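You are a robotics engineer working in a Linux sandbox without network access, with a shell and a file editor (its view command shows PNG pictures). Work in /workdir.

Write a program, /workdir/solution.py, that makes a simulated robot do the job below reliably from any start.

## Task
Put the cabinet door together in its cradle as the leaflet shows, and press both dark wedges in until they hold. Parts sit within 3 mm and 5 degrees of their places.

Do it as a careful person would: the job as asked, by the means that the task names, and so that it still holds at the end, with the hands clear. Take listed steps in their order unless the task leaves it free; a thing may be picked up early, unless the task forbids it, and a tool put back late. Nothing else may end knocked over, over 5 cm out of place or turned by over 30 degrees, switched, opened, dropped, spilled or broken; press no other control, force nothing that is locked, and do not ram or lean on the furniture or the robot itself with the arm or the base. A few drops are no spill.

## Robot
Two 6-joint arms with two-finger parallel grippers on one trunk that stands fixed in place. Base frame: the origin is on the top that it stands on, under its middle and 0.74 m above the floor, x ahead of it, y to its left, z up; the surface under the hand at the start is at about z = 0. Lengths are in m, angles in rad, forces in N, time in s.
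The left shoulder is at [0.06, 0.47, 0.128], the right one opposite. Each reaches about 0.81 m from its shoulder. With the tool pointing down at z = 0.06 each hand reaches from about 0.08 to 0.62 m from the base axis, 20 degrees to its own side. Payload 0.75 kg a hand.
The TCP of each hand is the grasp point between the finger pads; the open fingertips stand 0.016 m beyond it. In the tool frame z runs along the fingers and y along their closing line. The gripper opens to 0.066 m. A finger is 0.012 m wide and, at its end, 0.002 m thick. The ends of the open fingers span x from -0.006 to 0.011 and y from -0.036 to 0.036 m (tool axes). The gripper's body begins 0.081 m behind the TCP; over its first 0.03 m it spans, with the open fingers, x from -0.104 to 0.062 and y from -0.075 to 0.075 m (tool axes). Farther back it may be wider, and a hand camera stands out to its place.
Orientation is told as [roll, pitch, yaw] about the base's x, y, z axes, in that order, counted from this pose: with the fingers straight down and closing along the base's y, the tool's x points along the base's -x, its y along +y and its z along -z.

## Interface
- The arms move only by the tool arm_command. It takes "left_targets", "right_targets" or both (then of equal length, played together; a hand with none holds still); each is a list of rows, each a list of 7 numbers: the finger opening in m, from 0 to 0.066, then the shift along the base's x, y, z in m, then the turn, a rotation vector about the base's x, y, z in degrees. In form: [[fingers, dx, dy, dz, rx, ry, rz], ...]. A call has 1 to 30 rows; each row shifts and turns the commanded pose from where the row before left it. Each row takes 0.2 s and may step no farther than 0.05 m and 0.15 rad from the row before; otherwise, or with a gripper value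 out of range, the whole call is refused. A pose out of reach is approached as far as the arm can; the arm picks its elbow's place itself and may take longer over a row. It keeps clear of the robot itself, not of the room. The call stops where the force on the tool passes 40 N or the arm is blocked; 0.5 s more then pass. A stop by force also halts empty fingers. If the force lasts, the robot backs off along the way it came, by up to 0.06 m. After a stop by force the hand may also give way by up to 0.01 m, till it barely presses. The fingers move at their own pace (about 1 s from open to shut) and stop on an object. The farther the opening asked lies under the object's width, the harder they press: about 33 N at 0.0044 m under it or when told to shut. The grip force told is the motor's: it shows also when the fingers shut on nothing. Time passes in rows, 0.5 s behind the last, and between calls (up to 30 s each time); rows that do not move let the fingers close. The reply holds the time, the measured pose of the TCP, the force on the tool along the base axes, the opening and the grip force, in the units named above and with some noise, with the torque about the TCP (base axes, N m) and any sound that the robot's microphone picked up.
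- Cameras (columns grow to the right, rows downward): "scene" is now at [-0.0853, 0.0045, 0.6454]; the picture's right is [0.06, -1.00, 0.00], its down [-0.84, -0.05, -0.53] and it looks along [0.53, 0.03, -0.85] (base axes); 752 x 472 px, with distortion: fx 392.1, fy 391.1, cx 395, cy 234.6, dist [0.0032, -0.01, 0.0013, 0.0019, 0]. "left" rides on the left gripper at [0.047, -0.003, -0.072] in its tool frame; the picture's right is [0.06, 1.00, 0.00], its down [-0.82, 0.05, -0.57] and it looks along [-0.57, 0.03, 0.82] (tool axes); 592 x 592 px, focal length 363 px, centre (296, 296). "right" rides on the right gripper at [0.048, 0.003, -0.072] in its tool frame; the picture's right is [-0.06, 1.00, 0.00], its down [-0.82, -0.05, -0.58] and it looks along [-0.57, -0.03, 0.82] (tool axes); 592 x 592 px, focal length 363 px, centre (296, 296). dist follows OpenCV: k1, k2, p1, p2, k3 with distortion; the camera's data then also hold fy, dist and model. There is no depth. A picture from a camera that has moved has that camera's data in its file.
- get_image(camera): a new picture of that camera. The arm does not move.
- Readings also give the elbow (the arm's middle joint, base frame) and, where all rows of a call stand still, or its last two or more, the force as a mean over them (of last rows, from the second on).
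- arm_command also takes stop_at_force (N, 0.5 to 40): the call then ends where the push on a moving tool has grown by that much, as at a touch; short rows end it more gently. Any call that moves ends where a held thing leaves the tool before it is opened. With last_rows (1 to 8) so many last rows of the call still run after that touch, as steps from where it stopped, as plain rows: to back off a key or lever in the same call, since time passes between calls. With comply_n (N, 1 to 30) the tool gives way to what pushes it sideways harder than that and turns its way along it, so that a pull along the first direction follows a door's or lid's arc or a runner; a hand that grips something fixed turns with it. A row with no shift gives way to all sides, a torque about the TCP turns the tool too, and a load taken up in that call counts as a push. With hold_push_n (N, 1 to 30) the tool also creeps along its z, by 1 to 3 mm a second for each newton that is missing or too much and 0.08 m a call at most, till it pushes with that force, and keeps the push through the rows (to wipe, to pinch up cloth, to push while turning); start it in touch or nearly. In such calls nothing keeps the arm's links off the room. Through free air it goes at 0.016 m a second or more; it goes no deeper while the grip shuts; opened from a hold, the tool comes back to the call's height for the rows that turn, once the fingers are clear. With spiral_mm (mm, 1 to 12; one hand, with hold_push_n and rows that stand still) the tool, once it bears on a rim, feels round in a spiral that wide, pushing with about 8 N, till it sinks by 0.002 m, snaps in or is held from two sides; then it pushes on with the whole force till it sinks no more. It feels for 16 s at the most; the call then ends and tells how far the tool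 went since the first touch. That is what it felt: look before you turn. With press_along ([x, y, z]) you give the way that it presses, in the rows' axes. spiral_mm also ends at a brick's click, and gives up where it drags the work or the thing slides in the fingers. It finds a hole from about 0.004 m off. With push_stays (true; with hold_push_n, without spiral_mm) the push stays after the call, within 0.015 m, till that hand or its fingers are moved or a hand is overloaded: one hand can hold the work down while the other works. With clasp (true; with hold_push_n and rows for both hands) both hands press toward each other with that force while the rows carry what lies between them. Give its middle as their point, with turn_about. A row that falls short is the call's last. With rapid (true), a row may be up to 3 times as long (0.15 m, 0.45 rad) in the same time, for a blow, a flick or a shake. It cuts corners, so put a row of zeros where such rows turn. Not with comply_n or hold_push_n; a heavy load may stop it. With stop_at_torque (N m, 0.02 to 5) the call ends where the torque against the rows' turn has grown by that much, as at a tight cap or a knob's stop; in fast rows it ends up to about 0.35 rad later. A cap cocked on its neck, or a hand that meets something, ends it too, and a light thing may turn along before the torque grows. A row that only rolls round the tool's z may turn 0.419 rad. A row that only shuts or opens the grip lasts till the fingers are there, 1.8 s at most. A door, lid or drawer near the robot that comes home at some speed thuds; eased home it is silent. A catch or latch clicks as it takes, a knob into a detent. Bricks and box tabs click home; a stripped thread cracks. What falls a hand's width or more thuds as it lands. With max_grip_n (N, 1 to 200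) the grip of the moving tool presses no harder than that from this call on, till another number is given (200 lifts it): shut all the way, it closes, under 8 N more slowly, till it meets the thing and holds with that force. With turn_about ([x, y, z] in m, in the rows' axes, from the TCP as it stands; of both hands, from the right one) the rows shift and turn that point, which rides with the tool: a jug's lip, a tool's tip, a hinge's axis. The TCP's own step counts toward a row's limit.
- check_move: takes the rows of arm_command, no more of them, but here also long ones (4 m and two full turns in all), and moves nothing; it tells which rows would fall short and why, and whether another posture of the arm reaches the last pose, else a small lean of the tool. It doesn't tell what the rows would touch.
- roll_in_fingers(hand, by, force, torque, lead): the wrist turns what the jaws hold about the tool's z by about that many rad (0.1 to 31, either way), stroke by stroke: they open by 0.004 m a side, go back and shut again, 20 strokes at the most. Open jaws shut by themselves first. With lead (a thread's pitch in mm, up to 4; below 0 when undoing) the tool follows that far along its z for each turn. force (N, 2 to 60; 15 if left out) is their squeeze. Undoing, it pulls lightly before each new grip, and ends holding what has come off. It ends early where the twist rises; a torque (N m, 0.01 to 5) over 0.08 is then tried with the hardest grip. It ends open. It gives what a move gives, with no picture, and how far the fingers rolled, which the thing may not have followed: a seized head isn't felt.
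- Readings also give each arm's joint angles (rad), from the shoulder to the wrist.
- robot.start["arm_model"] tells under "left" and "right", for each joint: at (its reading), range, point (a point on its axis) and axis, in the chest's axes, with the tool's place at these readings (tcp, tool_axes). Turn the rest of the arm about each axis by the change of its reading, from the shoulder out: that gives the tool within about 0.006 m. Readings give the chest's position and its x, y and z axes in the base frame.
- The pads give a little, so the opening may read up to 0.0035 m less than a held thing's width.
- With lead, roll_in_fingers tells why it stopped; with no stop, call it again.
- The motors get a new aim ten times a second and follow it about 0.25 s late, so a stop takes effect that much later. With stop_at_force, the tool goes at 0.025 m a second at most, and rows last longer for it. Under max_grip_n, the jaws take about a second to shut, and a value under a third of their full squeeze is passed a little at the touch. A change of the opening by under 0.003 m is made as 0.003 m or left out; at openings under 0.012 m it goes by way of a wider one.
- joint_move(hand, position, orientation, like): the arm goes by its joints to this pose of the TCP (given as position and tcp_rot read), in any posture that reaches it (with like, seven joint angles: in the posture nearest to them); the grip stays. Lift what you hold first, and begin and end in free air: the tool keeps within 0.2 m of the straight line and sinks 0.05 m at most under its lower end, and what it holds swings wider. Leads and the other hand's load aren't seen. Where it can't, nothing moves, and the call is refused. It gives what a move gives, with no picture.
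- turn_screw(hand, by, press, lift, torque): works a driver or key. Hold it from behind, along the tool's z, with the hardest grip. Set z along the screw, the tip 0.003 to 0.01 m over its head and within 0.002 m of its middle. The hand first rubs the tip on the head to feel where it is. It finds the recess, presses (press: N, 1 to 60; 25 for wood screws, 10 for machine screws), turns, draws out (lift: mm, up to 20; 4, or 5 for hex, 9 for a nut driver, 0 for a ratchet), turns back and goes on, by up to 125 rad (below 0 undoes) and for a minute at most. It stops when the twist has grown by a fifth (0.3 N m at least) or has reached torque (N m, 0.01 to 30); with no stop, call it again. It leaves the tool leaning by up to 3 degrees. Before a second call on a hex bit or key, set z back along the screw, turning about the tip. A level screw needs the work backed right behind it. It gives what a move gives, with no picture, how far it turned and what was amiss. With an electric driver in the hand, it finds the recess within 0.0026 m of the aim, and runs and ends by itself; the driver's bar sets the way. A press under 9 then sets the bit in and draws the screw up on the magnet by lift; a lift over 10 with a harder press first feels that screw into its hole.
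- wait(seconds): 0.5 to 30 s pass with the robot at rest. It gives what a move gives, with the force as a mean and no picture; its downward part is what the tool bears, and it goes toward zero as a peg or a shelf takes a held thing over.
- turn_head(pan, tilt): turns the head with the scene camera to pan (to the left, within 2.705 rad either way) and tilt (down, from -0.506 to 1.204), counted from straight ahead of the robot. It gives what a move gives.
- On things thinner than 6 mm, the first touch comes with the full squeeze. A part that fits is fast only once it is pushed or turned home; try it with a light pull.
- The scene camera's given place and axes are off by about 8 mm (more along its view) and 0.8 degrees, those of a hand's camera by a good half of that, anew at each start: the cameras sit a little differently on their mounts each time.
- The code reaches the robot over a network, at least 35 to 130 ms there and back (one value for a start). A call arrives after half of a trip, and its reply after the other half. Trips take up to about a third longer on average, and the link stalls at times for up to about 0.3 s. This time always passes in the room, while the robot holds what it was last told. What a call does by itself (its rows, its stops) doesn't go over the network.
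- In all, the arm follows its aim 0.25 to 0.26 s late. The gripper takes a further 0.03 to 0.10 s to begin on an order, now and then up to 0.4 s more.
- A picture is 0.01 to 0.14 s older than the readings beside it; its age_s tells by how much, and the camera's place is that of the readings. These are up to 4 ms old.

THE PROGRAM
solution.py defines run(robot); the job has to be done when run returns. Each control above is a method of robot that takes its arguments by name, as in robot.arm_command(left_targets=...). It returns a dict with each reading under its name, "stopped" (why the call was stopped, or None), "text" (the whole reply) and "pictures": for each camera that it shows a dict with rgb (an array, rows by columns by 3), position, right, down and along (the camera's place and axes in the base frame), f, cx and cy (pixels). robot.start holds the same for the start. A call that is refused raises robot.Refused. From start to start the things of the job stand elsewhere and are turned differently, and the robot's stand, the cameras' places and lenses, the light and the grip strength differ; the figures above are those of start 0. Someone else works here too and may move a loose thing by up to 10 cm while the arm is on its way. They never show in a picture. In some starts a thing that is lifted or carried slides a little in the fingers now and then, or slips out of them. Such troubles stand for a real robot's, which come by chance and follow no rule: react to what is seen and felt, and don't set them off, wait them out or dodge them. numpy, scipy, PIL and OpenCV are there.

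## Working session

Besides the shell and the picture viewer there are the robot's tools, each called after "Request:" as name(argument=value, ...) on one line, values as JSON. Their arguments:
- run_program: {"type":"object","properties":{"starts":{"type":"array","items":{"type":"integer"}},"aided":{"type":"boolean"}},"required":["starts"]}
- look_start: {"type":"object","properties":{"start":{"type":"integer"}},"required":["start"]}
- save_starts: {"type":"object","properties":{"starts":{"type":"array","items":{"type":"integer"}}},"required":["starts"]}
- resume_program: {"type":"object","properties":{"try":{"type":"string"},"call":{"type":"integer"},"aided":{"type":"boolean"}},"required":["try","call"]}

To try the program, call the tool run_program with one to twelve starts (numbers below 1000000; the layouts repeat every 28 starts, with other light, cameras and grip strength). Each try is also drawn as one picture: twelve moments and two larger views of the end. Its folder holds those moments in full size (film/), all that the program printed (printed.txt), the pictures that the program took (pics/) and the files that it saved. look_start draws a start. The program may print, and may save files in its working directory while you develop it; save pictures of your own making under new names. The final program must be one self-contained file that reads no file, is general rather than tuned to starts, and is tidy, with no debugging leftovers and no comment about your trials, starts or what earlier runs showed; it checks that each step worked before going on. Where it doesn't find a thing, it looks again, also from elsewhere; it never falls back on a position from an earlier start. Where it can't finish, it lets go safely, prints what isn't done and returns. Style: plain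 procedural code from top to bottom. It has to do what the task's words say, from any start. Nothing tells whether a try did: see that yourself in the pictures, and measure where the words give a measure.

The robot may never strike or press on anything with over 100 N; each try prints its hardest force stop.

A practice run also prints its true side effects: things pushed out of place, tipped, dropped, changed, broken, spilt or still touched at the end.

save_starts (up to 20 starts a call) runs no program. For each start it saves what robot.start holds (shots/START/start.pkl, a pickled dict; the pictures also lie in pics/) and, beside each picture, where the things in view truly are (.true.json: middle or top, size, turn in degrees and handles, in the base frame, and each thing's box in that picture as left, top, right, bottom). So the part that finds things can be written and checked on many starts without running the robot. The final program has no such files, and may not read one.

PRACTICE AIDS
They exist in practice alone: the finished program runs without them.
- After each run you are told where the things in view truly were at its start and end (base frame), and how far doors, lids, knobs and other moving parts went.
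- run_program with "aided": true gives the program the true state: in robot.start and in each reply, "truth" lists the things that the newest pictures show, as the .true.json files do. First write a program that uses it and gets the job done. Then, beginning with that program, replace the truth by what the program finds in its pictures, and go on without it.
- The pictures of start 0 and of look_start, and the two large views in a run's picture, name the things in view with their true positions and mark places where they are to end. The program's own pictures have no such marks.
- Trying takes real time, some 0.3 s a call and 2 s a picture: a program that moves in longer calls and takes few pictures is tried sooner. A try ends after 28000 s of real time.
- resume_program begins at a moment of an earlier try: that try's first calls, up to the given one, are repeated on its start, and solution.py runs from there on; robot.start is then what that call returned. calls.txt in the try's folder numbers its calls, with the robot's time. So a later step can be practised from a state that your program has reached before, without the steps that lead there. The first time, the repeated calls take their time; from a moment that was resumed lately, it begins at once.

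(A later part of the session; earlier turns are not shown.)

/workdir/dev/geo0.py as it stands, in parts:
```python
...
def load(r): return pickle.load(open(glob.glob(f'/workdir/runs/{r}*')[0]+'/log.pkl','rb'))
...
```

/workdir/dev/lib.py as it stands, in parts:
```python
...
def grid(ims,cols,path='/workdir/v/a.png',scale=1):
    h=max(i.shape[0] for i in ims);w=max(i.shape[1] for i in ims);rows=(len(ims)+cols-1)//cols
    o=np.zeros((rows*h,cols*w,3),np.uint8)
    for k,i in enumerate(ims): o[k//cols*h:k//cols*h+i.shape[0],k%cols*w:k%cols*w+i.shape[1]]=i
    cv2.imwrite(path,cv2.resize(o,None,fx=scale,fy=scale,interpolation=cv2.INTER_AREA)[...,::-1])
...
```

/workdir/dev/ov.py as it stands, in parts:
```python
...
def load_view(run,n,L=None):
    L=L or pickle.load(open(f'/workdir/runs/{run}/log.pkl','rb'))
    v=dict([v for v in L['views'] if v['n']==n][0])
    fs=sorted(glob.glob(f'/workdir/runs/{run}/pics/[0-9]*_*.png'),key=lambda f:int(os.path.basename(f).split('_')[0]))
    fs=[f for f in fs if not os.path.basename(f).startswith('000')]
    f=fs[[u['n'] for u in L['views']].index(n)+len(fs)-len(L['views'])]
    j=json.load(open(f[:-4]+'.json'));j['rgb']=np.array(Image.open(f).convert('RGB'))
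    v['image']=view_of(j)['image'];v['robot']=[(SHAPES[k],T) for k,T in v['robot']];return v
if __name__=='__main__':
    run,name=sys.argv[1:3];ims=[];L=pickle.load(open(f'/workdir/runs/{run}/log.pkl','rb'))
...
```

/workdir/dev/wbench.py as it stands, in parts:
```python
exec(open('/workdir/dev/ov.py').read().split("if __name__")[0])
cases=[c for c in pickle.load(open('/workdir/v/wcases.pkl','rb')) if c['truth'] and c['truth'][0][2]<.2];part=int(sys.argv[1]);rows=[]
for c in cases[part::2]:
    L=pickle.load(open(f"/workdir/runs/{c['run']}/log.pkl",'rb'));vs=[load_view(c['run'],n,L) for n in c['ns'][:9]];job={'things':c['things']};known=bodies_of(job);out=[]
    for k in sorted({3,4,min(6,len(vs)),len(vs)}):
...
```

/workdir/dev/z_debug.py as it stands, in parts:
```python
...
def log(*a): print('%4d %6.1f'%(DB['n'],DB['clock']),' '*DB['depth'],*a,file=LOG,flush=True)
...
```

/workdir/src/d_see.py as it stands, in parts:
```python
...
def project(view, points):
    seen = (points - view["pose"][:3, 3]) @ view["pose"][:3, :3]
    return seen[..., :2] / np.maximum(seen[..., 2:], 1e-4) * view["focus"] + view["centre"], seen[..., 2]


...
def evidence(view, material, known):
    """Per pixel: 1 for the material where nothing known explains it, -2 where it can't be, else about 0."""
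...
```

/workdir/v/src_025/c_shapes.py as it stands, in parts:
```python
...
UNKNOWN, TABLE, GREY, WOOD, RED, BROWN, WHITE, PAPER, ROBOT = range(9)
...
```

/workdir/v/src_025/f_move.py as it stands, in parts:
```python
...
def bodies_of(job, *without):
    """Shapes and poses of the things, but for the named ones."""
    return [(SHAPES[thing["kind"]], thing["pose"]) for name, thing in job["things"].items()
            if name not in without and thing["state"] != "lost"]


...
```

```bash
cd /workdir && export OMP_NUM_THREADS=1 OPENBLAS_NUM_THREADS=1; cat > dev/wev.py <<'EOF'
exec(open('/workdir/dev/ov.py').read().split("if __name__")[0])
cases=[c for c in pickle.load(open('/workdir/v/wcases.pkl','rb')) if c['truth'] and c['truth'][0][2]<.2];ims=[]
for spec in sys.argv[1:]:
    st,i,k=spec.split(',');c=[c for c in cases if c['run'].endswith(st)][int(i)]
    L=pickle.load(open(f"/workdir/runs/{c['run']}/log.pkl",'rb'));known=bodies_of({'things':c['things']});p=c['truth'][0]
    for n in c['ns'][:int(k)]:
        v=load_view(c['run'],n,L);e=evidence(v,BROWN,known);cc,d=project(v,p);r=.05*v['focus']/d;s=90/r
        M=np.array([[s,0,90-s*cc[0]],[0,s,90-s*cc[1]]]);a=cv2.warpAffine(np.clip(v['image'],0,255).astype(np.uint8),M,(180,180))
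        b=cv2.warpAffine(np.dstack([(e==1)*255,(e==0)*90+(e==-.5)*40,(e<0)*160]).astype(np.uint8),M,(180,180),flags=cv2.INTER_NEAREST)
        cv2.putText(a,'%s %d%s %d'%(st,n,v['camera'][0],(e==1).sum()),(2,14),0,.45,(0,255,0));ims+=[a,b]
grid(ims,8)
EOF
python dev/wev.py 120,0,4 125,0,4 138,0,4 135,0,4
```

```text
(no output)
```

View /workdir/v/a.png

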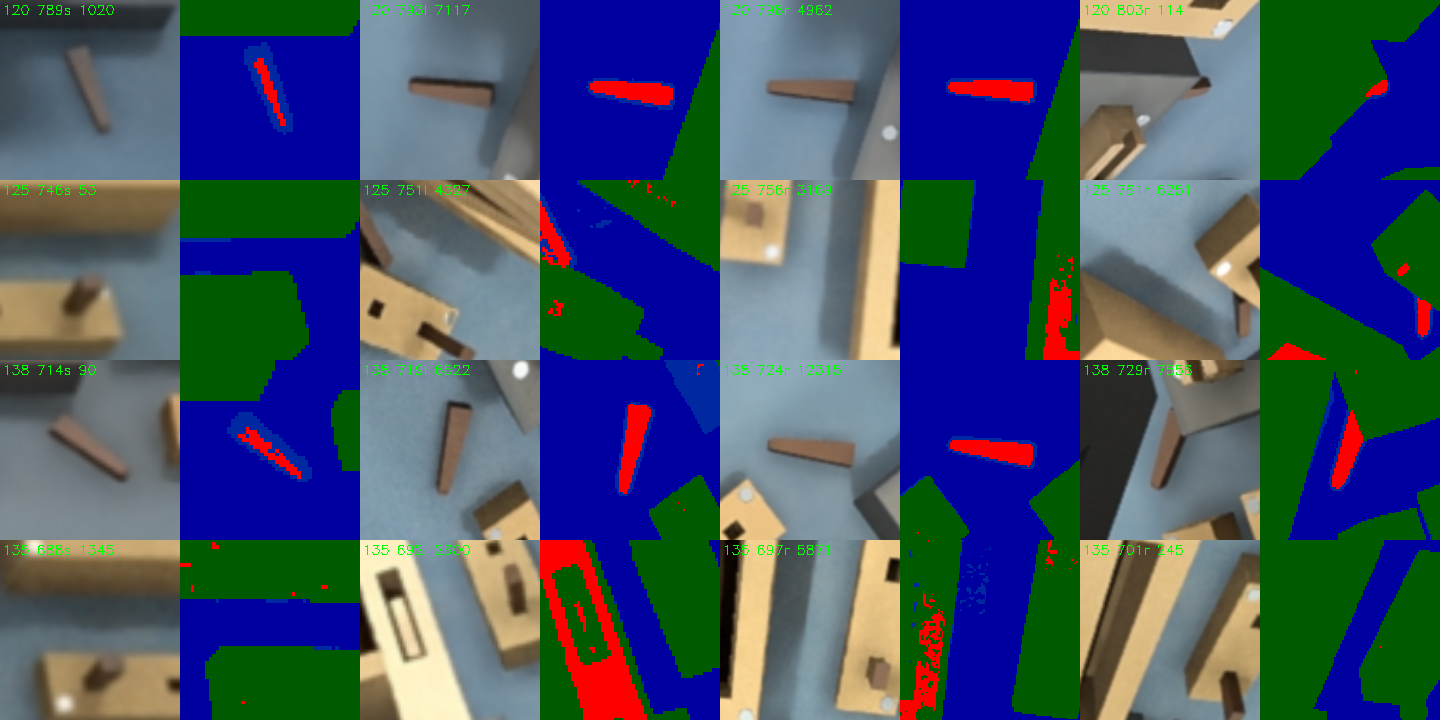

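```bash
cd /workdir; ls; wc -l src/*.py
```

```text
dev
pics
runs
shots
solution.py
src
start0
v
    82 src/a_base.py
   107 src/b_kin.py
   165 src/c_shapes.py
   416 src/d_see.py
   185 src/e_plan.py
   386 src/f_move.py
   225 src/g_find.py
   531 src/h_carry.py
   412 src/i_job.py
  2509 total
```

```bash
cd /workdir; cat src/a_base.py src/c_shapes.py
```

```text
"""Puts the cabinet door together in its cradle and presses the two wedges in.

The cradle and the racks are found first. Every later picture is fitted to
their edges, which calibrates both arms as the work goes on. Each part is then
found, picked up, measured in the hand, handed over where that gives a better
hold, steered into its place and checked there.

Poses are 4 x 4 matrices in the base frame. A part's own axes are x through
its thickness, y along the door and z upward, as it sits in the finished door.
"""
import itertools

import cv2
import numpy as np
from scipy.spatial import ConvexHull
from scipy.spatial.transform import Rotation

HANDS = ("left", "right")
OTHER = {"left": "right", "right": "left"}
OPEN = 0.066


# ---------------------------------------------------------------- poses

def rotation(vector):
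    return cv2.Rodrigues(np.asarray(vector, float))[0]


def pose(axes=np.eye(3), place=(0, 0, 0)):
    """A pose, or an array of poses for an array of axes."""
    result = np.zeros(np.shape(axes)[:-2] + (4, 4))
    result[..., :3, :3], result[..., :3, 3], result[..., 3, 3] = axes, place, 1
    return result


def shift(x=0.0, y=0.0, z=0.0):
    return pose(place=(x, y, z))


def turn(x=0.0, y=0.0, z=0.0):
    return pose(rotation((x, y, z)))


def inverse(frame):
    return pose(frame[:3, :3].T, -frame[:3, :3].T @ frame[:3, 3])


def apply(frame, points):
    return np.asarray(points) @ frame[:3, :3].T + frame[:3, 3]


def nudged(frame, change):
    """The frame shifted by change[:3] and turned about its origin by change[3:]."""
    return pose(rotation(change[3:]) @ frame[:3, :3], frame[:3, 3] + change[:3])


def difference(goal, frame):
    """The change that nudges frame onto goal."""
    spin = Rotation.from_matrix(goal[:3, :3] @ frame[:3, :3].T).as_rotvec()
    return np.r_[goal[:3, 3] - frame[:3, 3], spin]


def length(vector):
    return float(np.linalg.norm(vector))


def unit(vector):
    return np.asarray(vector, float) / length(vector)


def spread_of(place, angle):
    """Covariance of a pose that is known to so many metres and radians."""
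    return np.diag(np.r_[np.ones(3) * place, np.ones(3) * angle] ** 2)


def carried_to(origin, point):
    """Maps a small change of a body, told at origin, to the same change told at point."""
    result = np.eye(6)
    result[:3, 3:] = np.cross(np.eye(3), point - origin).T
    return result


# ---------------------------------------------------------------- shapes

UNKNOWN, TABLE, GREY, WOOD, RED, BROWN, WHITE, PAPER, ROBOT = range(9)
TABLE_AREA = np.array([[-0.12, -0.57], [0.74, 0.59]])

PITCH = 0.15            # from one mortise to the next
STILE_TOP = 0.057       # of the lower stile
RAIL_BODY, RAIL_END = 0.06, 0.104
RAIL_HEIGHT = STILE_TOP + RAIL_BODY
PANEL_HEIGHT = 0.116
UPPER_HEIGHT = RAIL_HEIGHT + RAIL_BODY + 0.0225
DOOR_TOP = UPPER_HEIGHT + 0.0225
WEDGE_END = 0.024
RAILS = ("rail", "end rail", "middle rail")


def on_table(points, margin=0.0):
    return ((points[:, :2] > TABLE_AREA[0] + margin) & (points[:, :2] < TABLE_AREA[1] - margin)).all(1)


def box(x0, x1, y0, y1, z0, z1):
    """Corners of a box given in millimetres."""
    return np.unique([[x, y, z] for x in (x0, x1) for y in (y0, y1) for z in (z0, z1)], axis=0) / 1000


def block(x, y, z0, z1):
    return box(-x, x, -y, y, z0, z1)


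def slotted(x, y, z0, z1, slot, ends, floor=None):
    """A bar along y with slots through it, between pairs of ends, and perhaps a groove."""
    ends = [-y, *ends, y]
    return ([box(-x, -slot, -y, y, z0, z1), box(slot, x, -y, y, z0, z1)]
            + [box(-slot, slot, a, b, *(floor or (z0, z1))) for a, b in zip(ends[::2], ends[1::2])])


def drum(radius, z0, z1, x=0.0):
    angles = (np.arange(8) + 0.5) * np.pi / 4
    return np.array([[x + radius * np.cos(a), radius * np.sin(a), z]
                     for a in angles for z in (z0, z1)]) / 1000


def solid_of(solids, material, dots=()):
    """What the ray caster needs of a union of convex solids."""
    planes = [np.unique(np.round(ConvexHull(solid).equations, 6) + 0.0, axis=0) for solid in solids]
    most = max(map(len, planes))
    corners = np.vstack(solids)
    return {"solids": solids, "material": material, "dots": np.reshape(dots, (-1, 3)) / 1000,
            "planes": np.array([np.vstack([p] + [p[:1]] * (most - len(p))) for p in planes]),
            "low": corners.min(0), "high": corners.max(0),
            "boxes": np.array([[solid.min(0), solid.max(0)] for solid in solids])}


def within(shape, points, margin=0.0):
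    planes = shape["planes"]
    return ((np.einsum("sfk,pk->psf", planes[..., :3], points) + planes[..., 3]).max(2) < margin).any(1)


def shape_of(solids, material, dots=()):
    """A solid with points along its edges, for fitting, and over its skin, for finding."""
    shape = solid_of(solids, material, dots)
    points, ways = [], []
    for solid, planes in zip(solids, shape["planes"]):
        planes = np.unique(planes, axis=0)
        on = np.abs(solid @ planes[:, :3].T + planes[:, 3]) < 3e-6
        for i, j in zip(*np.triu_indices(len(solid), 1)):
            span = length(solid[i] - solid[j])
            if (on[i] & on[j]).sum() >= 2 and span > 0.003:
                count = max(2, round(min(span, np.sqrt(span * 0.03)) / 0.002))
                steps = 0.0008 + (span - 0.0016) * (np.arange(count) + 0.5) / count
                way = (solid[i] - solid[j]) / span
                points.append(solid[j] + steps[:, None] * way)
                ways.append(np.tile(way, (count, 1)))
    points, ways = np.vstack(points), np.vstack(ways)
    across = np.cross(ways, [0.53, 0.31, 0.79])
    across /= np.linalg.norm(across, axis=1)[:, None]
    buried = sum(within(shape, points + 1e-4 * (np.cos(a) * across + np.sin(a) * np.cross(ways, across)))
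                 for a in (np.arange(48) + 0.37) * np.pi / 24)
    true_edge = (np.abs(buried - 24) > 1.5) & (buried < 47)
    ring = np.array([[np.cos(a), np.sin(a), 0] for a in np.arange(10) * np.pi / 5])
    shape["points"] = np.vstack([points[true_edge]] + [dot + 0.0038 * ring for dot in shape["dots"]])
    shape["ways"] = np.vstack([ways[true_edge]] + [np.cross([0, 0, 1], ring)] * len(shape["dots"]))
    rim = 0.004 + 0.1 * np.median(shape["high"] - shape["low"])
    cloud = np.random.default_rng(0).uniform(shape["low"] - rim, shape["high"] + rim, (12000, 3))
    shape["skin"] = cloud[within(shape, cloud) & ~within(shape, cloud, -0.004)][:120]
    shape["halo"] = cloud[within(shape, cloud, rim) & ~within(shape, cloud, 0.003)][:120]
    return shape


def rail_solids(core):
    """A rail whose wood between the two lips spans core; the rest is groove."""
    tenons = [np.vstack([block(3.75, 13.5, 60 * end, 101.2 * end), block(1.85, 11.6, 104 * end, 104 * end)])
              for end in (-1, 1)]
    lips = [box(4 * face, 10 * face, -22.5, 22.5, -60, 60) for face in (-1, 1)]
    return lips + [box(-4, 4, *core, -60, 60)] + tenons


def make_shapes():
    mortises = [middle + side for middle in (-150, 0, 150) for side in (-13.75, 13.75)]
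    cradle = [box(-36, -10, -220, 220, 0, 36), box(10, 36, -220, 220, 0, 36), block(10, 200, 0, 12),
              box(-10, 10, 200, 220, 0, 36), box(-10, 10, -220, -200, 0, 36)]
    rail_rack = slotted(25, 105, 0, 46.4, 4.1, [m + s for m in (-75, 0, 75) for s in (-14, 14)])
    panel_rack = slotted(75, 55, 0, 49, 61, [-40.3, -23.7, 23.7, 40.3])
    panel = [np.vstack([block(3.4, 56.5, -64, 64), block(0.6, 60.5, -68, 68)]),
             np.vstack([block(3.4, 49.2, -56.7, 56.7), block(8, 32.5, -40, 40)])]
    leaflet = np.vstack([block(96, 210, 0, 0), box(60, 66, -210, 210, 265, 265)])
    return {
        "cradle": shape_of(cradle, GREY, [(x, y, 36) for x in (-24, 24) for y in (-190, 0, 190)]),
        "lower stile": shape_of(slotted(10, 200, 12, 57, 4, mortises, (12, 48)), WOOD),
        "rail rack": shape_of([solid[:, [1, 0, 2]] for solid in rail_rack], WOOD),
        "panel rack": shape_of([solid[:, [1, 0, 2]] for solid in panel_rack], WOOD),
        "wedge block": shape_of([block(17, 45, 0, 21)], WOOD),
        "leaflet": shape_of([leaflet], PAPER),
        "racks": shape_of([block(10, 200, 36, 57), box(-85, 125, 275, 325, 0, 46),
                           box(-5, 105, -405, -255, 0, 49), box(-82, -48, -355, -265, 0, 21)], WOOD),
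        "rail": shape_of(rail_solids((-22.5, 22.5)), WOOD),
        "end rail": shape_of(rail_solids((-22.5, 13.5)), WOOD),
        "middle rail": shape_of(rail_solids((-13.5, 13.5)), WOOD),
        "panel": shape_of(panel, RED),
        "upper stile": shape_of(slotted(10, 200, -22.5, 22.5, 4, [-174.3, *mortises[1:5], 174.3],
                                        (-13.5, 22.5)), WOOD),
        "wedge": shape_of([np.vstack([block(3.7, 6, 24, 24), block(3.7, 3, -24, -24)])], BROWN),
        "finger": solid_of([np.vstack([box(2, 8, -0.5, 3, 17, 17), box(-26, 28, 4, 25, -46, -53),
                                       box(-21, 22, 4, 26, -76, -76)])], ROBOT),
        "gripper": solid_of([box(-22, 23, -76, 76, -101, -74), box(-39, 23, -20, 20, -136, -74),
                             box(39, 63, -11, 11, -93, -72), box(-130, -39, -24, 28, -140, -92)], ROBOT),
        "wrist": solid_of([block(26, 28, -25, 66)], ROBOT),
        "forearm": solid_of([block(30, 45, -35, 90), block(20, 22, 90, 190), block(27, 35, 190, 320)], ROBOT),
        "upper arm": solid_of([block(32, 55, -35, 70), block(20, 22, 70, 310),
                               box(-20, 90, -45, 45, 268, 332)], ROBOT),
        "arm base": solid_of([drum(112, 0, 12), drum(62, 0, 150), box(-230, 0, -60, 60, 0, 70)], ROBOT),
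        "pole": solid_of([drum(50, 0, 45), block(35, 30, 45, 130),
                          np.vstack([block(22, 20, 130, 130), box(-170, -120, -20, 20, 420, 420)])], ROBOT),
        "head": solid_of([box(-200, -40, -80, 80, 440, 720)], ROBOT),
    }


SHAPES = make_shapes()

# The jig: where its racks are first looked for beside the cradle, and where they hold the panels and wedges.
CRADLE = {"cradle": (0, 0), "lower stile": (0, 0)}
RACKS = {"rail rack": (0.02, 0.30), "panel rack": (0.05, -0.33), "wedge block": (-0.065, -0.31)}
JIG = {**CRADLE, **RACKS}
STOCK = {"panel 1": ("panel rack", (-0.031, 0, 0.074)), "panel 2": ("panel rack", (0.033, 0, 0.074)),
         "wedge 1": ("wedge block", (0, 0.022, 0.028)), "wedge 2": ("wedge block", (0, -0.022, 0.028))}
POLE = [(SHAPES["pole"], pose())]


def base_of(arm):
    return SHAPES["arm base"], shift(*SHOULDER[arm["hand"]][:2] + arm["errors"][:2])


def hand_bodies(tool, opening):
    finger = shift(y=opening / 2)
    return [(SHAPES["finger"], tool @ finger), (SHAPES["finger"], tool @ np.diag([1, -1, 1, 1]) @ finger),
            (SHAPES["gripper"], tool)]


def arm_bodies(arm, joints=None):
    """The arm, as it stands now or in the given posture, as shapes with their poses."""
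    axes, origins = links(arm["hand"], arm["joints"] if joints is None else joints, arm["errors"])
    limbs = [(SHAPES[name], pose(axes[k], origins[k])) for name, k in (("wrist", 4), ("forearm", 2), ("upper arm", 1))]
    return hand_bodies(pose(axes[5], origins[5]), arm["width"]) + limbs + [base_of(arm)]
```

```bash
cd /workdir; cat src/d_see.py
```

```text
# ---------------------------------------------------------------- pictures

def cast(bodies, eye, rays):
    """Depth, material, surface normal and body number of what each ray meets first."""
    depth = np.where(rays[:, 2] < -1e-6, -eye[2] / np.minimum(rays[:, 2], -1e-6), 9.0)
    material = np.where((depth < 5) & on_table(eye + rays * depth[:, None]), TABLE, UNKNOWN)
    normal = np.tile([0.0, 0.0, 1.0], (len(rays), 1))
    owner = np.full(len(rays), -1)
    for number, (shape, frame) in enumerate(bodies):
        start, ways = (eye - frame[:3, 3]) @ frame[:3, :3], rays @ frame[:3, :3] + 1e-12
        one, two = (shape["low"] - start) / ways, (shape["high"] - start) / ways
        near, far = np.minimum(one, two).max(1), np.maximum(one, two).min(1)
        met = np.nonzero((near <= far) & (far > 0) & (near < depth))[0]
        if not len(met):
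            continue
        planes = shape["planes"]
        slope = (ways[met] @ planes[..., :3].reshape(-1, 3).T).reshape(len(met), *planes.shape[:2])
        slope[np.abs(slope) < 1e-12] = 1e-12
        cuts = -(planes[..., :3] @ start + planes[..., 3]) / slope
        entries = np.where(slope < 0, cuts, -9)
        face, entry = entries.argmax(2), entries.max(2)
        entry[(entry > np.where(slope > 0, cuts, 9).min(2)) | (entry <= 0)] = 99
        solid = entry.argmin(1)
        rows = np.nonzero(entry.min(1) < depth[met])[0]
        met, solid = met[rows], solid[rows]
        depth[met], material[met], owner[met] = entry[rows, solid], shape["material"], number
        normal[met] = planes[solid, face[rows, solid], :3] @ frame[:3, :3].T
        for dot in shape["dots"]:
            material[met[np.linalg.norm(start + ways[met] * depth[met, None] - dot, axis=1) < 0.0038]] = WHITE
    return depth, material, normal, owner


def view_of(picture):
    """A picture without lens distortion, with its camera's told pose."""
    rgb, focus = picture["rgb"], picture["f"]
    centre = np.array([picture["cx"], picture["cy"]]) - 0.5
    if picture.get("dist") is not None:
        lens = np.array([[focus, 0, centre[0]], [0, picture.get("fy", focus), centre[1]], [0, 0, 1]])
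        ideal = np.array([[focus, 0, centre[0]], [0, focus, centre[1]], [0, 0, 1]])
        maps = cv2.initUndistortRectifyMap(lens, np.array(picture["dist"], float), None, ideal,
                                           rgb.shape[1::-1], cv2.CV_32FC1)
        rgb = cv2.remap(rgb, *maps, cv2.INTER_CUBIC, borderMode=cv2.BORDER_REPLICATE)
    u, _, v = np.linalg.svd(np.array([picture["right"], picture["down"], picture["along"]]).T)
    return {"image": cv2.GaussianBlur(rgb.astype(np.float32), (0, 0), 0.6), "focus": focus, "centre": centre,
            "size": np.array(rgb.shape[1::-1]), "pose": pose(u @ v, picture["position"]), "robot": []}


def project(view, points):
    seen = (points - view["pose"][:3, 3]) @ view["pose"][:3, :3]
    return seen[..., :2] / np.maximum(seen[..., 2:], 1e-4) * view["focus"] + view["centre"], seen[..., 2]


def rays_of(view, pixels):
    return np.c_[(pixels - view["centre"]) / view["focus"], np.ones(len(pixels))] @ view["pose"][:3, :3].T


def look_through(view, bodies, pixels):
    return cast(bodies + view["robot"], view["pose"][:3, 3], rays_of(view, pixels))


def in_frame(view, pixels, depth):
    return (depth > 0.02) & ((pixels > 3) & (pixels < view["size"] - 4)).all(-1)


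def colours_at(view, pixels):
    column, row = np.clip(np.round(pixels).astype(int), 0, view["size"] - 1).T
    return view["image"][row, column]


def table_colour(view, bodies):
    """Logarithm of the bare table's colour in this view, or None if too little of it shows."""
    pixels = np.mgrid[8:view["size"][0]:16, 8:view["size"][1]:16].reshape(2, -1).T.astype(float)
    colours = np.log(colours_at(view, pixels[look_through(view, bodies, pixels)[1] == TABLE]) + 4)
    if len(colours) < 80:
        return None
    warmth, light = colours[:, 0] - colours[:, 2], colours.mean(1)
    alike = (np.abs(warmth - warmth[:, None]) < 0.07) & (np.abs(light - light[:, None]) < 0.15)
    return np.median(colours[alike[alike.sum(1).argmax()]], 0)


# Per material: least and most warmth and redness against the table's colour, and its brightness.
LOOKS = np.array([[-9, 9, -9, 9, 0.5], [-0.3, 0.11, -9, 9, 0.62], [0.06, 0.36, -9, 9, 0.42],
                  [0.37, 9, -9, 0.145, 0.85], [0.6, 9, 0.17, 9, 0.55], [0.45, 9, 0.125, 0.23, 0.3],
                  [0.05, 0.45, -9, 9, 1.1], [0.07, 0.36, -9, 9, 1.1], [-9, 9, -9, 9, 0.15]])


def off_colour(view, colours, material):
    """How far these colours lie outside the material's range; not above zero if within it."""
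    tint = np.log(colours + 4) - view["table"]
    warmth = tint[..., 0] - tint[..., 2]
    redness = tint[..., 0] - tint[..., 1] - 0.33 * warmth
    looks = np.moveaxis(LOOKS[material], -1, 0)
    glare = np.where(colours[..., 0] > 247, 0.3, 0.0)
    return np.maximum(np.maximum(looks[0] - warmth - glare, warmth - looks[1]),
                      np.maximum(looks[2] - redness - glare, redness - looks[3]))


# ---------------------------------------------------------------- fitting edges

def edge_samples(view, bodies, numbers, gap):
    """Points about gap pixels apart on those edges of the numbered bodies that should show."""
    points = np.vstack([apply(bodies[n][1], bodies[n][0]["points"]) for n in numbers])
    ways = np.vstack([bodies[n][0]["ways"] @ bodies[n][1][:3, :3].T for n in numbers])
    pixels, depth = project(view, points)
    along = (project(view, points + 1e-4 * ways)[0] - pixels) / 1e-4
    scale = np.linalg.norm(along, axis=1)
    kept = np.nonzero(in_frame(view, pixels, depth) & (scale * depth > 0.15 * view["focus"])
                      & (np.arange(len(points)) * 0.618034 % 1 < scale * 0.002 / gap))[0]
    kept = kept[look_through(view, bodies, pixels[kept])[0] > depth[kept] - 4e-4]
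    across = along[kept, ::-1] * [1, -1] / scale[kept, None]
    far, sides, normal, _ = look_through(view, bodies, np.vstack([pixels[kept] - 1.3 * across,
                                                                  pixels[kept] + 1.3 * across]))
    far, sides, normal = far.reshape(2, -1), sides.reshape(2, -1), normal.reshape(2, -1, 3)
    light = np.log(LOOKS[sides, 4] * (0.62 + 0.38 * np.maximum(normal[..., 2], -0.5)))
    flat = ((sides[0] == sides[1]) & ((normal[0] * normal[1]).sum(1) > 0.98)
            & (np.abs(far[0] - far[1]) < 0.003 + 0.01 * depth[kept]))
    shows = ~flat & ~((sides == ROBOT) & (far < depth[kept] + 0.003)).any(0)
    step = np.where((sides != UNKNOWN).all(0), light[1] - light[0], 0)
    return {"points": points[kept][shows], "pixels": pixels[kept][shows], "depth": depth[kept][shows],
            "across": across[shows], "sides": sides[:, shows], "step": step[shows]}


def edge_slopes(view, samples, centre):
    """Pixels that each sample moves across its edge as the body is nudged about centre."""
    ray = (samples["pixels"] - view["centre"]) / view["focus"]
    pull = np.c_[samples["across"], -(samples["across"] * ray).sum(1)] * view["focus"] / samples["depth"][:, None]
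    pull = pull @ view["pose"][:3, :3].T
    return np.c_[pull, np.cross(samples["points"] - centre, pull)]


def edges_near(view, samples, reach):
    """Offsets and worths of the likeliest picture edges within reach pixels of each sample."""
    steps = np.arange(-2 * reach - 5, 2 * reach + 6) * 0.5
    line = samples["pixels"][:, None] + steps[:, None] * samples["across"][:, None]
    colours = 0
    for aside in (-1.5, 0, 1.5):
        spots = (line + aside * (samples["across"][:, ::-1] * [-1, 1])[:, None]).astype(np.float32)
        colours = colours + cv2.remap(view["image"], spots[..., 0], spots[..., 1], cv2.INTER_LINEAR,
                                      borderMode=cv2.BORDER_REPLICATE) / 3
    light = colours.mean(2)
    change = colours[:, 6:-2] - colours[:, 2:-6]
    contrast = np.sqrt((change ** 2).mean(2))
    strength = contrast / (np.maximum(light[:, :-8], light[:, 8:]) * 0.7 + 45)
    worth = strength / (strength + 0.08) * np.clip(strength / 0.04 - 0.5, 0, 1)
    for side, part in zip(samples["sides"], (np.s_[:, :-8], np.s_[:, 8:])):
        wrong = off_colour(view, colours[part], side[:, None]) - 2 / (light[part] + 3)
        worth *= np.clip(1 - wrong / 0.15, 0.05, 1)
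    shaded = (samples["sides"][0] == samples["sides"][1]) | (samples["sides"] == WHITE).any(0)
    reverse = (np.abs(samples["step"]) > 0.25)[:, None] & (change.mean(2) * samples["step"][:, None] < 0)
    worth *= np.where(reverse, np.where(shaded, 0.3, 0.7)[:, None], 1)
    before, here, after = contrast[:, :-2], contrast[:, 1:-1], contrast[:, 2:]
    worth = worth[:, 1:-1] * ((here >= before) & (here > after))
    offsets = steps[5:-5] + 0.25 * np.clip((before - after) / np.minimum(before - 2 * here + after, -1e-6), -1, 1)
    best = np.argsort(-worth, axis=1)[:, :3 + reach // 10]
    return np.take_along_axis(offsets, best, 1), np.take_along_axis(worth, best, 1)


def best_change(slopes, offsets, worth, root, reach, rng):
    """Anneals toward the change, among those that root allows, that puts most samples on edges."""
    moves = (slopes @ root).astype(np.float32)
    steps = np.arange(-2 * reach, 2 * reach + 1, dtype=np.float32) * 0.5
    gaps = (steps[None, None] - offsets.T[..., None].astype(np.float32)) ** 2
    rows = np.arange(len(moves)) * len(steps)
    tries = np.vstack([np.zeros(6), rng.normal(size=(1500, 6)) * rng.uniform(0.5, 1.3, (1500, 1))])
    stiffness = moves.T @ moves / len(moves)
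    width = max(np.sqrt(np.trace(stiffness)) / 3, 1.0)
    while True:
        table = (np.exp(gaps * np.float32(-0.5 / width ** 2)) * worth.T[..., None]).max(0).ravel()
        scatter = np.linalg.cholesky(np.linalg.inv(stiffness / (0.6 * width) ** 2 + 4 * np.eye(6)))
        for _ in range(2):
            cells = np.clip((tries.astype(np.float32) @ moves.T * 2 + 2 * reach + 0.5).astype(int), 0, 4 * reach)
            best = tries[np.argsort(0.002 * (tries ** 2).sum(1) - table[cells + rows].mean(1))[:40]]
            tries = np.vstack([best, np.repeat(best, 12, 0)
                               + rng.normal(size=(480, 6)) @ scatter.T * rng.uniform(0.2, 1, (480, 1))])
        if width <= 1:
            return root @ best[0]
        width = max(width * 0.65, 1.0)


def align(gather, start, doubt, rng):
    """Fits a pose to picture edges. gather(pose, gap) lists (view, samples, slopes) for that pose.

    Gives the pose, the weight of what was seen, and the share of the outline that was found.
    """
    frame, root, prior = start, np.linalg.cholesky(doubt), np.linalg.inv(doubt)
    unseen = {"pose": start, "weight": np.zeros((6, 6)), "support": 0.0, "worth": 0.0, "count": 0}
    for share, width in ((1, 0), (0.35, 0), (0, 2.5), (0, 1.4), (0, 1)):
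        seen = [item for item in gather(frame, 8 if share else 3) if len(item[2])]
        if sum(len(item[2]) for item in seen) < 8:
            return unseen
        slopes = np.vstack([item[2] for item in seen])
        blur = np.sqrt(((slopes @ root * share) ** 2).sum(1).mean())
        if share and blur < 1.2:
            continue
        reach = int(min(90, 3 * blur + 5))
        offsets, worth = map(np.vstack, zip(*(edges_near(view, samples, reach) for view, samples, _ in seen)))
        if share:
            frame = nudged(frame, best_change(slopes, offsets, worth, root * share, reach, rng))
            continue
        nearest = (worth * np.exp(-0.5 * (offsets / width) ** 2)).argmax(1)[:, None]
        offsets, worth = np.take_along_axis(offsets, nearest, 1)[:, 0], np.take_along_axis(worth, nearest, 1)[:, 0]
        change = np.zeros(6)
        for _ in range(4):
            trust = worth / (1 + ((offsets - slopes @ change) / (0.5 * width)) ** 2) ** 2
            weight = slopes.T @ (slopes * trust[:, None])
            change = np.linalg.solve(weight + prior, slopes.T @ (trust * offsets) - prior @ difference(frame, start))
        frame = nudged(frame, change)
    worth = worth * (np.abs(offsets - slopes @ change) < 1.2)
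    sides = np.hstack([item[1]["sides"] for item in seen])
    outline = (sides[0] != sides[1]) & (sides != UNKNOWN).all(0)
    return {"pose": frame, "weight": weight, "worth": float(worth.mean()), "count": int(outline.sum()),
            "support": float((worth[outline] > 0.2).sum() / (outline.sum() + 3))}


def fit_camera(view, fixed, others, start, doubt, rng):
    """Fits the view's pose to the fixed bodies."""
    def gather(frame, gap):
        moved = {**view, "pose": frame}
        samples = edge_samples(moved, fixed + others, range(len(fixed)), gap)
        return [(moved, samples, -edge_slopes(moved, samples, frame[:3, 3]))]
    return align(gather, start, doubt, rng)


def fit_body(views, shape, others, start, doubt, rng):
    """Fits one body's pose to several views."""
    def gather(frame, gap):
        each = [edge_samples(view, [(shape, frame)] + others, [0], gap) for view in views]
        return [(view, samples, edge_slopes(view, samples, frame[:3, 3])) for view, samples in zip(views, each)]
    return align(gather, start, doubt, rng)


def sharpness(view, body, others):
    """The weight with which this view would fix the body's pose, going by the edges that should show."""
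    samples = edge_samples(view, [body] + others, [0], 3)
    slopes, sides = edge_slopes(view, samples, body[1][:3, 3]), samples["sides"]
    worth = np.where(sides[0] == sides[1], np.clip(np.abs(samples["step"]), 0.03, 0.4), 0.7)
    return slopes.T @ (slopes * np.where((sides == UNKNOWN).any(0), 0.15, worth)[:, None])


def showing(view, points, others):
    """Which of the points lie in the picture and are not hidden."""
    pixels, depth = project(view, points)
    shown = in_frame(view, pixels, depth)
    shown[shown] = look_through(view, others, pixels[shown])[0] > depth[shown] - 0.002
    return shown


def clearest(views, body, others, count):
    """The views that show the body best, from directions that differ."""
    ways = np.array([view["pose"][:3, 3] - body[1][:3, 3] for view in views])
    far = np.linalg.norm(ways, axis=1)
    points = apply(body[1], body[0]["skin"][:40])
    worth = np.array([showing(view, points, others).mean() for view in views]) ** 2 / far ** 0.5
    ways = ways / far[:, None]
    chosen = []
    while len(chosen) < count and worth.max() > 0:
        chosen.append(views[worth.argmax()])
        worth = worth * np.minimum(np.linalg.norm(ways - ways[worth.argmax()], axis=1) / 0.6, 1)
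    return chosen


# ---------------------------------------------------------------- finding loose things

def silhouette(view, bodies):
    mask = np.zeros(view["size"][::-1], np.uint8)
    for shape, frame in bodies:
        for solid in shape["solids"]:
            pixels, depth = project(view, apply(frame, solid))
            if depth.max() > 0.01 and depth.min() > -0.01:
                corners = cv2.convexHull(np.clip(pixels, -20000, 20000).round().astype(np.int32))
                cv2.fillConvexPoly(mask, corners, 1)
    return cv2.dilate(mask, np.ones((3, 3), np.uint8)) > 0


def in_recess(view, bodies, mask):
    """Those of the masked pixels that look into a slot or groove, where wood is as dark as a wedge."""
    eye, rays = view["pose"][:3, 3], rays_of(view, np.argwhere(mask)[:, ::-1])
    fronts = eye + rays * (cast(bodies, eye, rays)[0][:, None] - 0.0015)
    sunk = np.zeros(mask.shape, np.uint8)
    for shape, frame in bodies:
        local = apply(inverse(frame), fronts)
        sunk[mask] |= ((local > shape["low"]) & (local < shape["high"])).all(1)
    return cv2.dilate(sunk, np.ones((5, 5), np.uint8)) > 0


def evidence(view, material, known):
    """Per pixel: 1 for the material where nothing known explains it, -2 where it can't be, else about 0."""
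    image = view["image"]
    bare = off_colour(view, image, TABLE) <= 0
    match = off_colour(view, image, material) <= 0
    if material in (GREY, PAPER):
        match &= (np.log(image + 4).mean(2) > view["table"].mean() + 0.1) == (material == PAPER)
    coarse = np.mgrid[2:view["size"][0]:4, 2:view["size"][1]:4].T
    ground = cast([], view["pose"][:3, 3], rays_of(view, coarse.reshape(-1, 2)))[1].reshape(coarse.shape[:2])
    ground = cv2.resize(ground, tuple(view["size"].tolist()), interpolation=cv2.INTER_NEAREST) == TABLE
    alike = (RED, BROWN, PAPER) if material in (RED, BROWN) else (material, PAPER)
    same = [body for body in known if body[0]["material"] in alike]
    result = np.where(bare, -2.0, 0.3 if material in (GREY, PAPER) else -0.5).astype(np.float32)
    result[silhouette(view, known)] = 0
    result[match] = ((ground | (material == PAPER)) & ~silhouette(view, same))[match]
    if material == BROWN:
        result[in_recess(view, [body for body in known if body[0]["material"] == WOOD], result == 1)] = 0
    result[silhouette(view, view["robot"])] = 0
    result[[0, -1]] = result[:, [0, -1]] = 0
    return result


def votes(views, maps, points):
    """Each view's evidence for these points."""
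    result = []
    for view, found in zip(views, maps):
        seen = (points - view["pose"][:3, 3].astype(np.float32)) @ view["pose"][:3, :3].astype(np.float32)
        pixels = seen[..., :2] * (view["focus"] / np.maximum(seen[..., 2:], 1e-3)) + (view["centre"] + 0.5)
        pixels = np.clip(pixels, 0, view["size"] - 1).astype(np.int32)
        result.append(found[pixels[..., 1], pixels[..., 0]])
    return np.array(result)


def agreement(ballots):
    return ballots.sum(0) / ((ballots != 0).sum(0) + 0.15 * len(ballots))


def resting(shape, frames, known):
    """Which of these poses of a small thing lie on the table or on a known body, and not inside one."""
    points = shape["points"][::4] @ np.swapaxes(frames[:, :3, :3], 1, 2) + frames[:, None, :3, 3]
    lowest = points[..., 2].min(1)
    result = (np.minimum(gaps_to(known, points, 0.0), lowest) < 0.004) & (lowest > -0.004)
    for body, frame in known:
        local = apply(inverse(frame), frames[:, :3, 3])
        result &= ~((local > body["low"]) & (local < body["high"])).all(1) | (body["material"] == PAPER)
    return result & on_table(frames[:, :3, 3], 0.03)


def likely_poses(views, shape, known, upright, count, rng):
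    """Different poses in which the shape fills the unexplained patches of its colour."""
    maps = [evidence(view, shape["material"], known) for view in views]
    seeds = []
    for view, found in zip(views, maps):
        pixels = np.argwhere(found == 1)[:, ::-1]
        rays = rays_of(view, pixels[rng.permutation(len(pixels))[:2000]])
        rays = rays[rays[:, 2] < -0.1]
        heights = rng.uniform(0.003, 0.03, len(rays)) * rng.choice([1, 1, 1, 3, 8], len(rays))
        seeds.append(view["pose"][:3, 3] + rays * ((heights - view["pose"][2, 3]) / rays[:, 2])[:, None])
    seeds = np.vstack(seeds).astype(np.float32)
    seeds = seeds[on_table(seeds)]
    seeds = seeds[agreement(votes(views, maps, seeds)) > 0.5]
    if not len(seeds):
        return []
    size = shape["high"] - shape["low"]
    corners = np.vstack(shape["solids"])
    rests = [np.eye(3)] if upright else [rotation((0, np.pi / 2, 0)), rotation((np.pi / 2, 0, 0)), np.eye(3)]
    rests = np.array([rest for rest in rests if upright or np.abs(rest[2] @ size) < 0.15])
    total = 4000
    leans = (rng.random((total, 1)) < 0.4) & (not upright)
    axes = (Rotation.from_rotvec(rng.normal(size=(total, 3)) * [0.2, 0.2, 0] * leans).as_matrix()
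            @ about(2, rng.uniform(-1, 1, total) * (1.2 if shape["material"] == PAPER else np.pi / (1 + upright))) @ rests[rng.integers(len(rests), size=total)])
    places = seeds[rng.integers(len(seeds), size=total)] - np.einsum(
        "nij,nj->ni", axes, shape["skin"][rng.integers(len(shape["skin"]), size=total)] * 0.6)
    places[:, 2] *= (rng.random(total) < 0.4) & (not upright)
    family = np.arange(total)
    rounds = 16
    for step, keep, samples in zip(np.geomspace(1, 0.08, rounds), np.geomspace(100, 16, rounds).astype(int),
                                   np.geomspace(30, 120, rounds).astype(int)):
        places[:, 2] = np.maximum(places[:, 2], -(axes[:, 2] @ corners.T).min(1))
        points = np.vstack([shape["skin"][:samples], shape["halo"][:samples]])
        ballots = votes(views, maps, (points @ np.swapaxes(axes, 1, 2) + places[:, None]).astype(np.float32))
        score = agreement(ballots[..., :samples]).mean(1) + 0.4 * (ballots[..., samples:].min(0) < 0).mean(1)
        score -= ~(resting(shape, pose(axes, places), known) if shape["material"] == BROWN else on_table(places))
        order = np.argsort(-score)
        chosen = []
        for index in order[np.sort(np.unique(family[order], return_index=True)[1])]:
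            alike = np.abs(np.einsum("nij,ij->nj", axes[chosen], axes[index])).min(1, initial=1) > 0.96
            if not (alike & (np.linalg.norm(places[chosen] - places[index], axis=1) < 0.1 * size.max())).any():
                chosen.append(index)
            if len(chosen) == keep:
                break
        best = [(pose(axes[index], places[index]), score[index]) for index in chosen[:count]]
        family = np.repeat(np.arange(len(chosen)), 20)
        axes, places = axes[chosen][family], places[chosen][family]
        change = rng.normal(size=(len(family), 6)) * step * (rng.random((len(family), 6)) < 0.45)
        change[::20] = 0
        slide = np.einsum("nij,nj->ni", axes, change[:, :3] * (0.15 * size + 0.008))
        spin = np.einsum("nij,nj->ni", axes, change[:, 3:] * 0.03 / (np.sqrt(size @ size - size ** 2) + 0.04))
        level = (rng.random(len(family)) < 0.4) | upright
        slide[level, 2] = spin[level, :2] = 0
        axes, places = Rotation.from_rotvec(spin).as_matrix() @ axes, places + slide
    return best


def own_spread(frame, place, angle):
    """Like spread_of, with the doubts given along the frame's own axes."""
    axes = np.kron(np.eye(2), frame[:3, :3])
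    return axes @ spread_of(place, angle) @ axes.T


def find(views, shape, known, rng, upright=False):
    """The best fit of the shape to the things in these views that are not yet known, or None."""
    size = shape["high"] - shape["low"]
    lever = np.sqrt(size @ size - size ** 2)
    best = None
    for frame, score in likely_poses(views, shape, known, upright, 6, rng):
        chosen = clearest(views, (shape, frame), known, 4)
        if score < 0.2 or (best and score < best["score"] - 0.15) or not chosen:
            break
        for share in (1, 0.5):
            doubt = own_spread(frame, share * (0.004 + 0.03 * size), share * 0.012 / (lever + 0.02))
            found = fit_body(chosen, shape, known, frame, doubt, rng)
            frame = found["pose"]
        if shape["material"] == BROWN and not resting(shape, frame[None], known)[0]:
            found["support"] /= 2
        found.update(score=score, merit=found["support"] + found["worth"] + score)
        if not best or found["merit"] > best["merit"]:
            best = found
    return best
```

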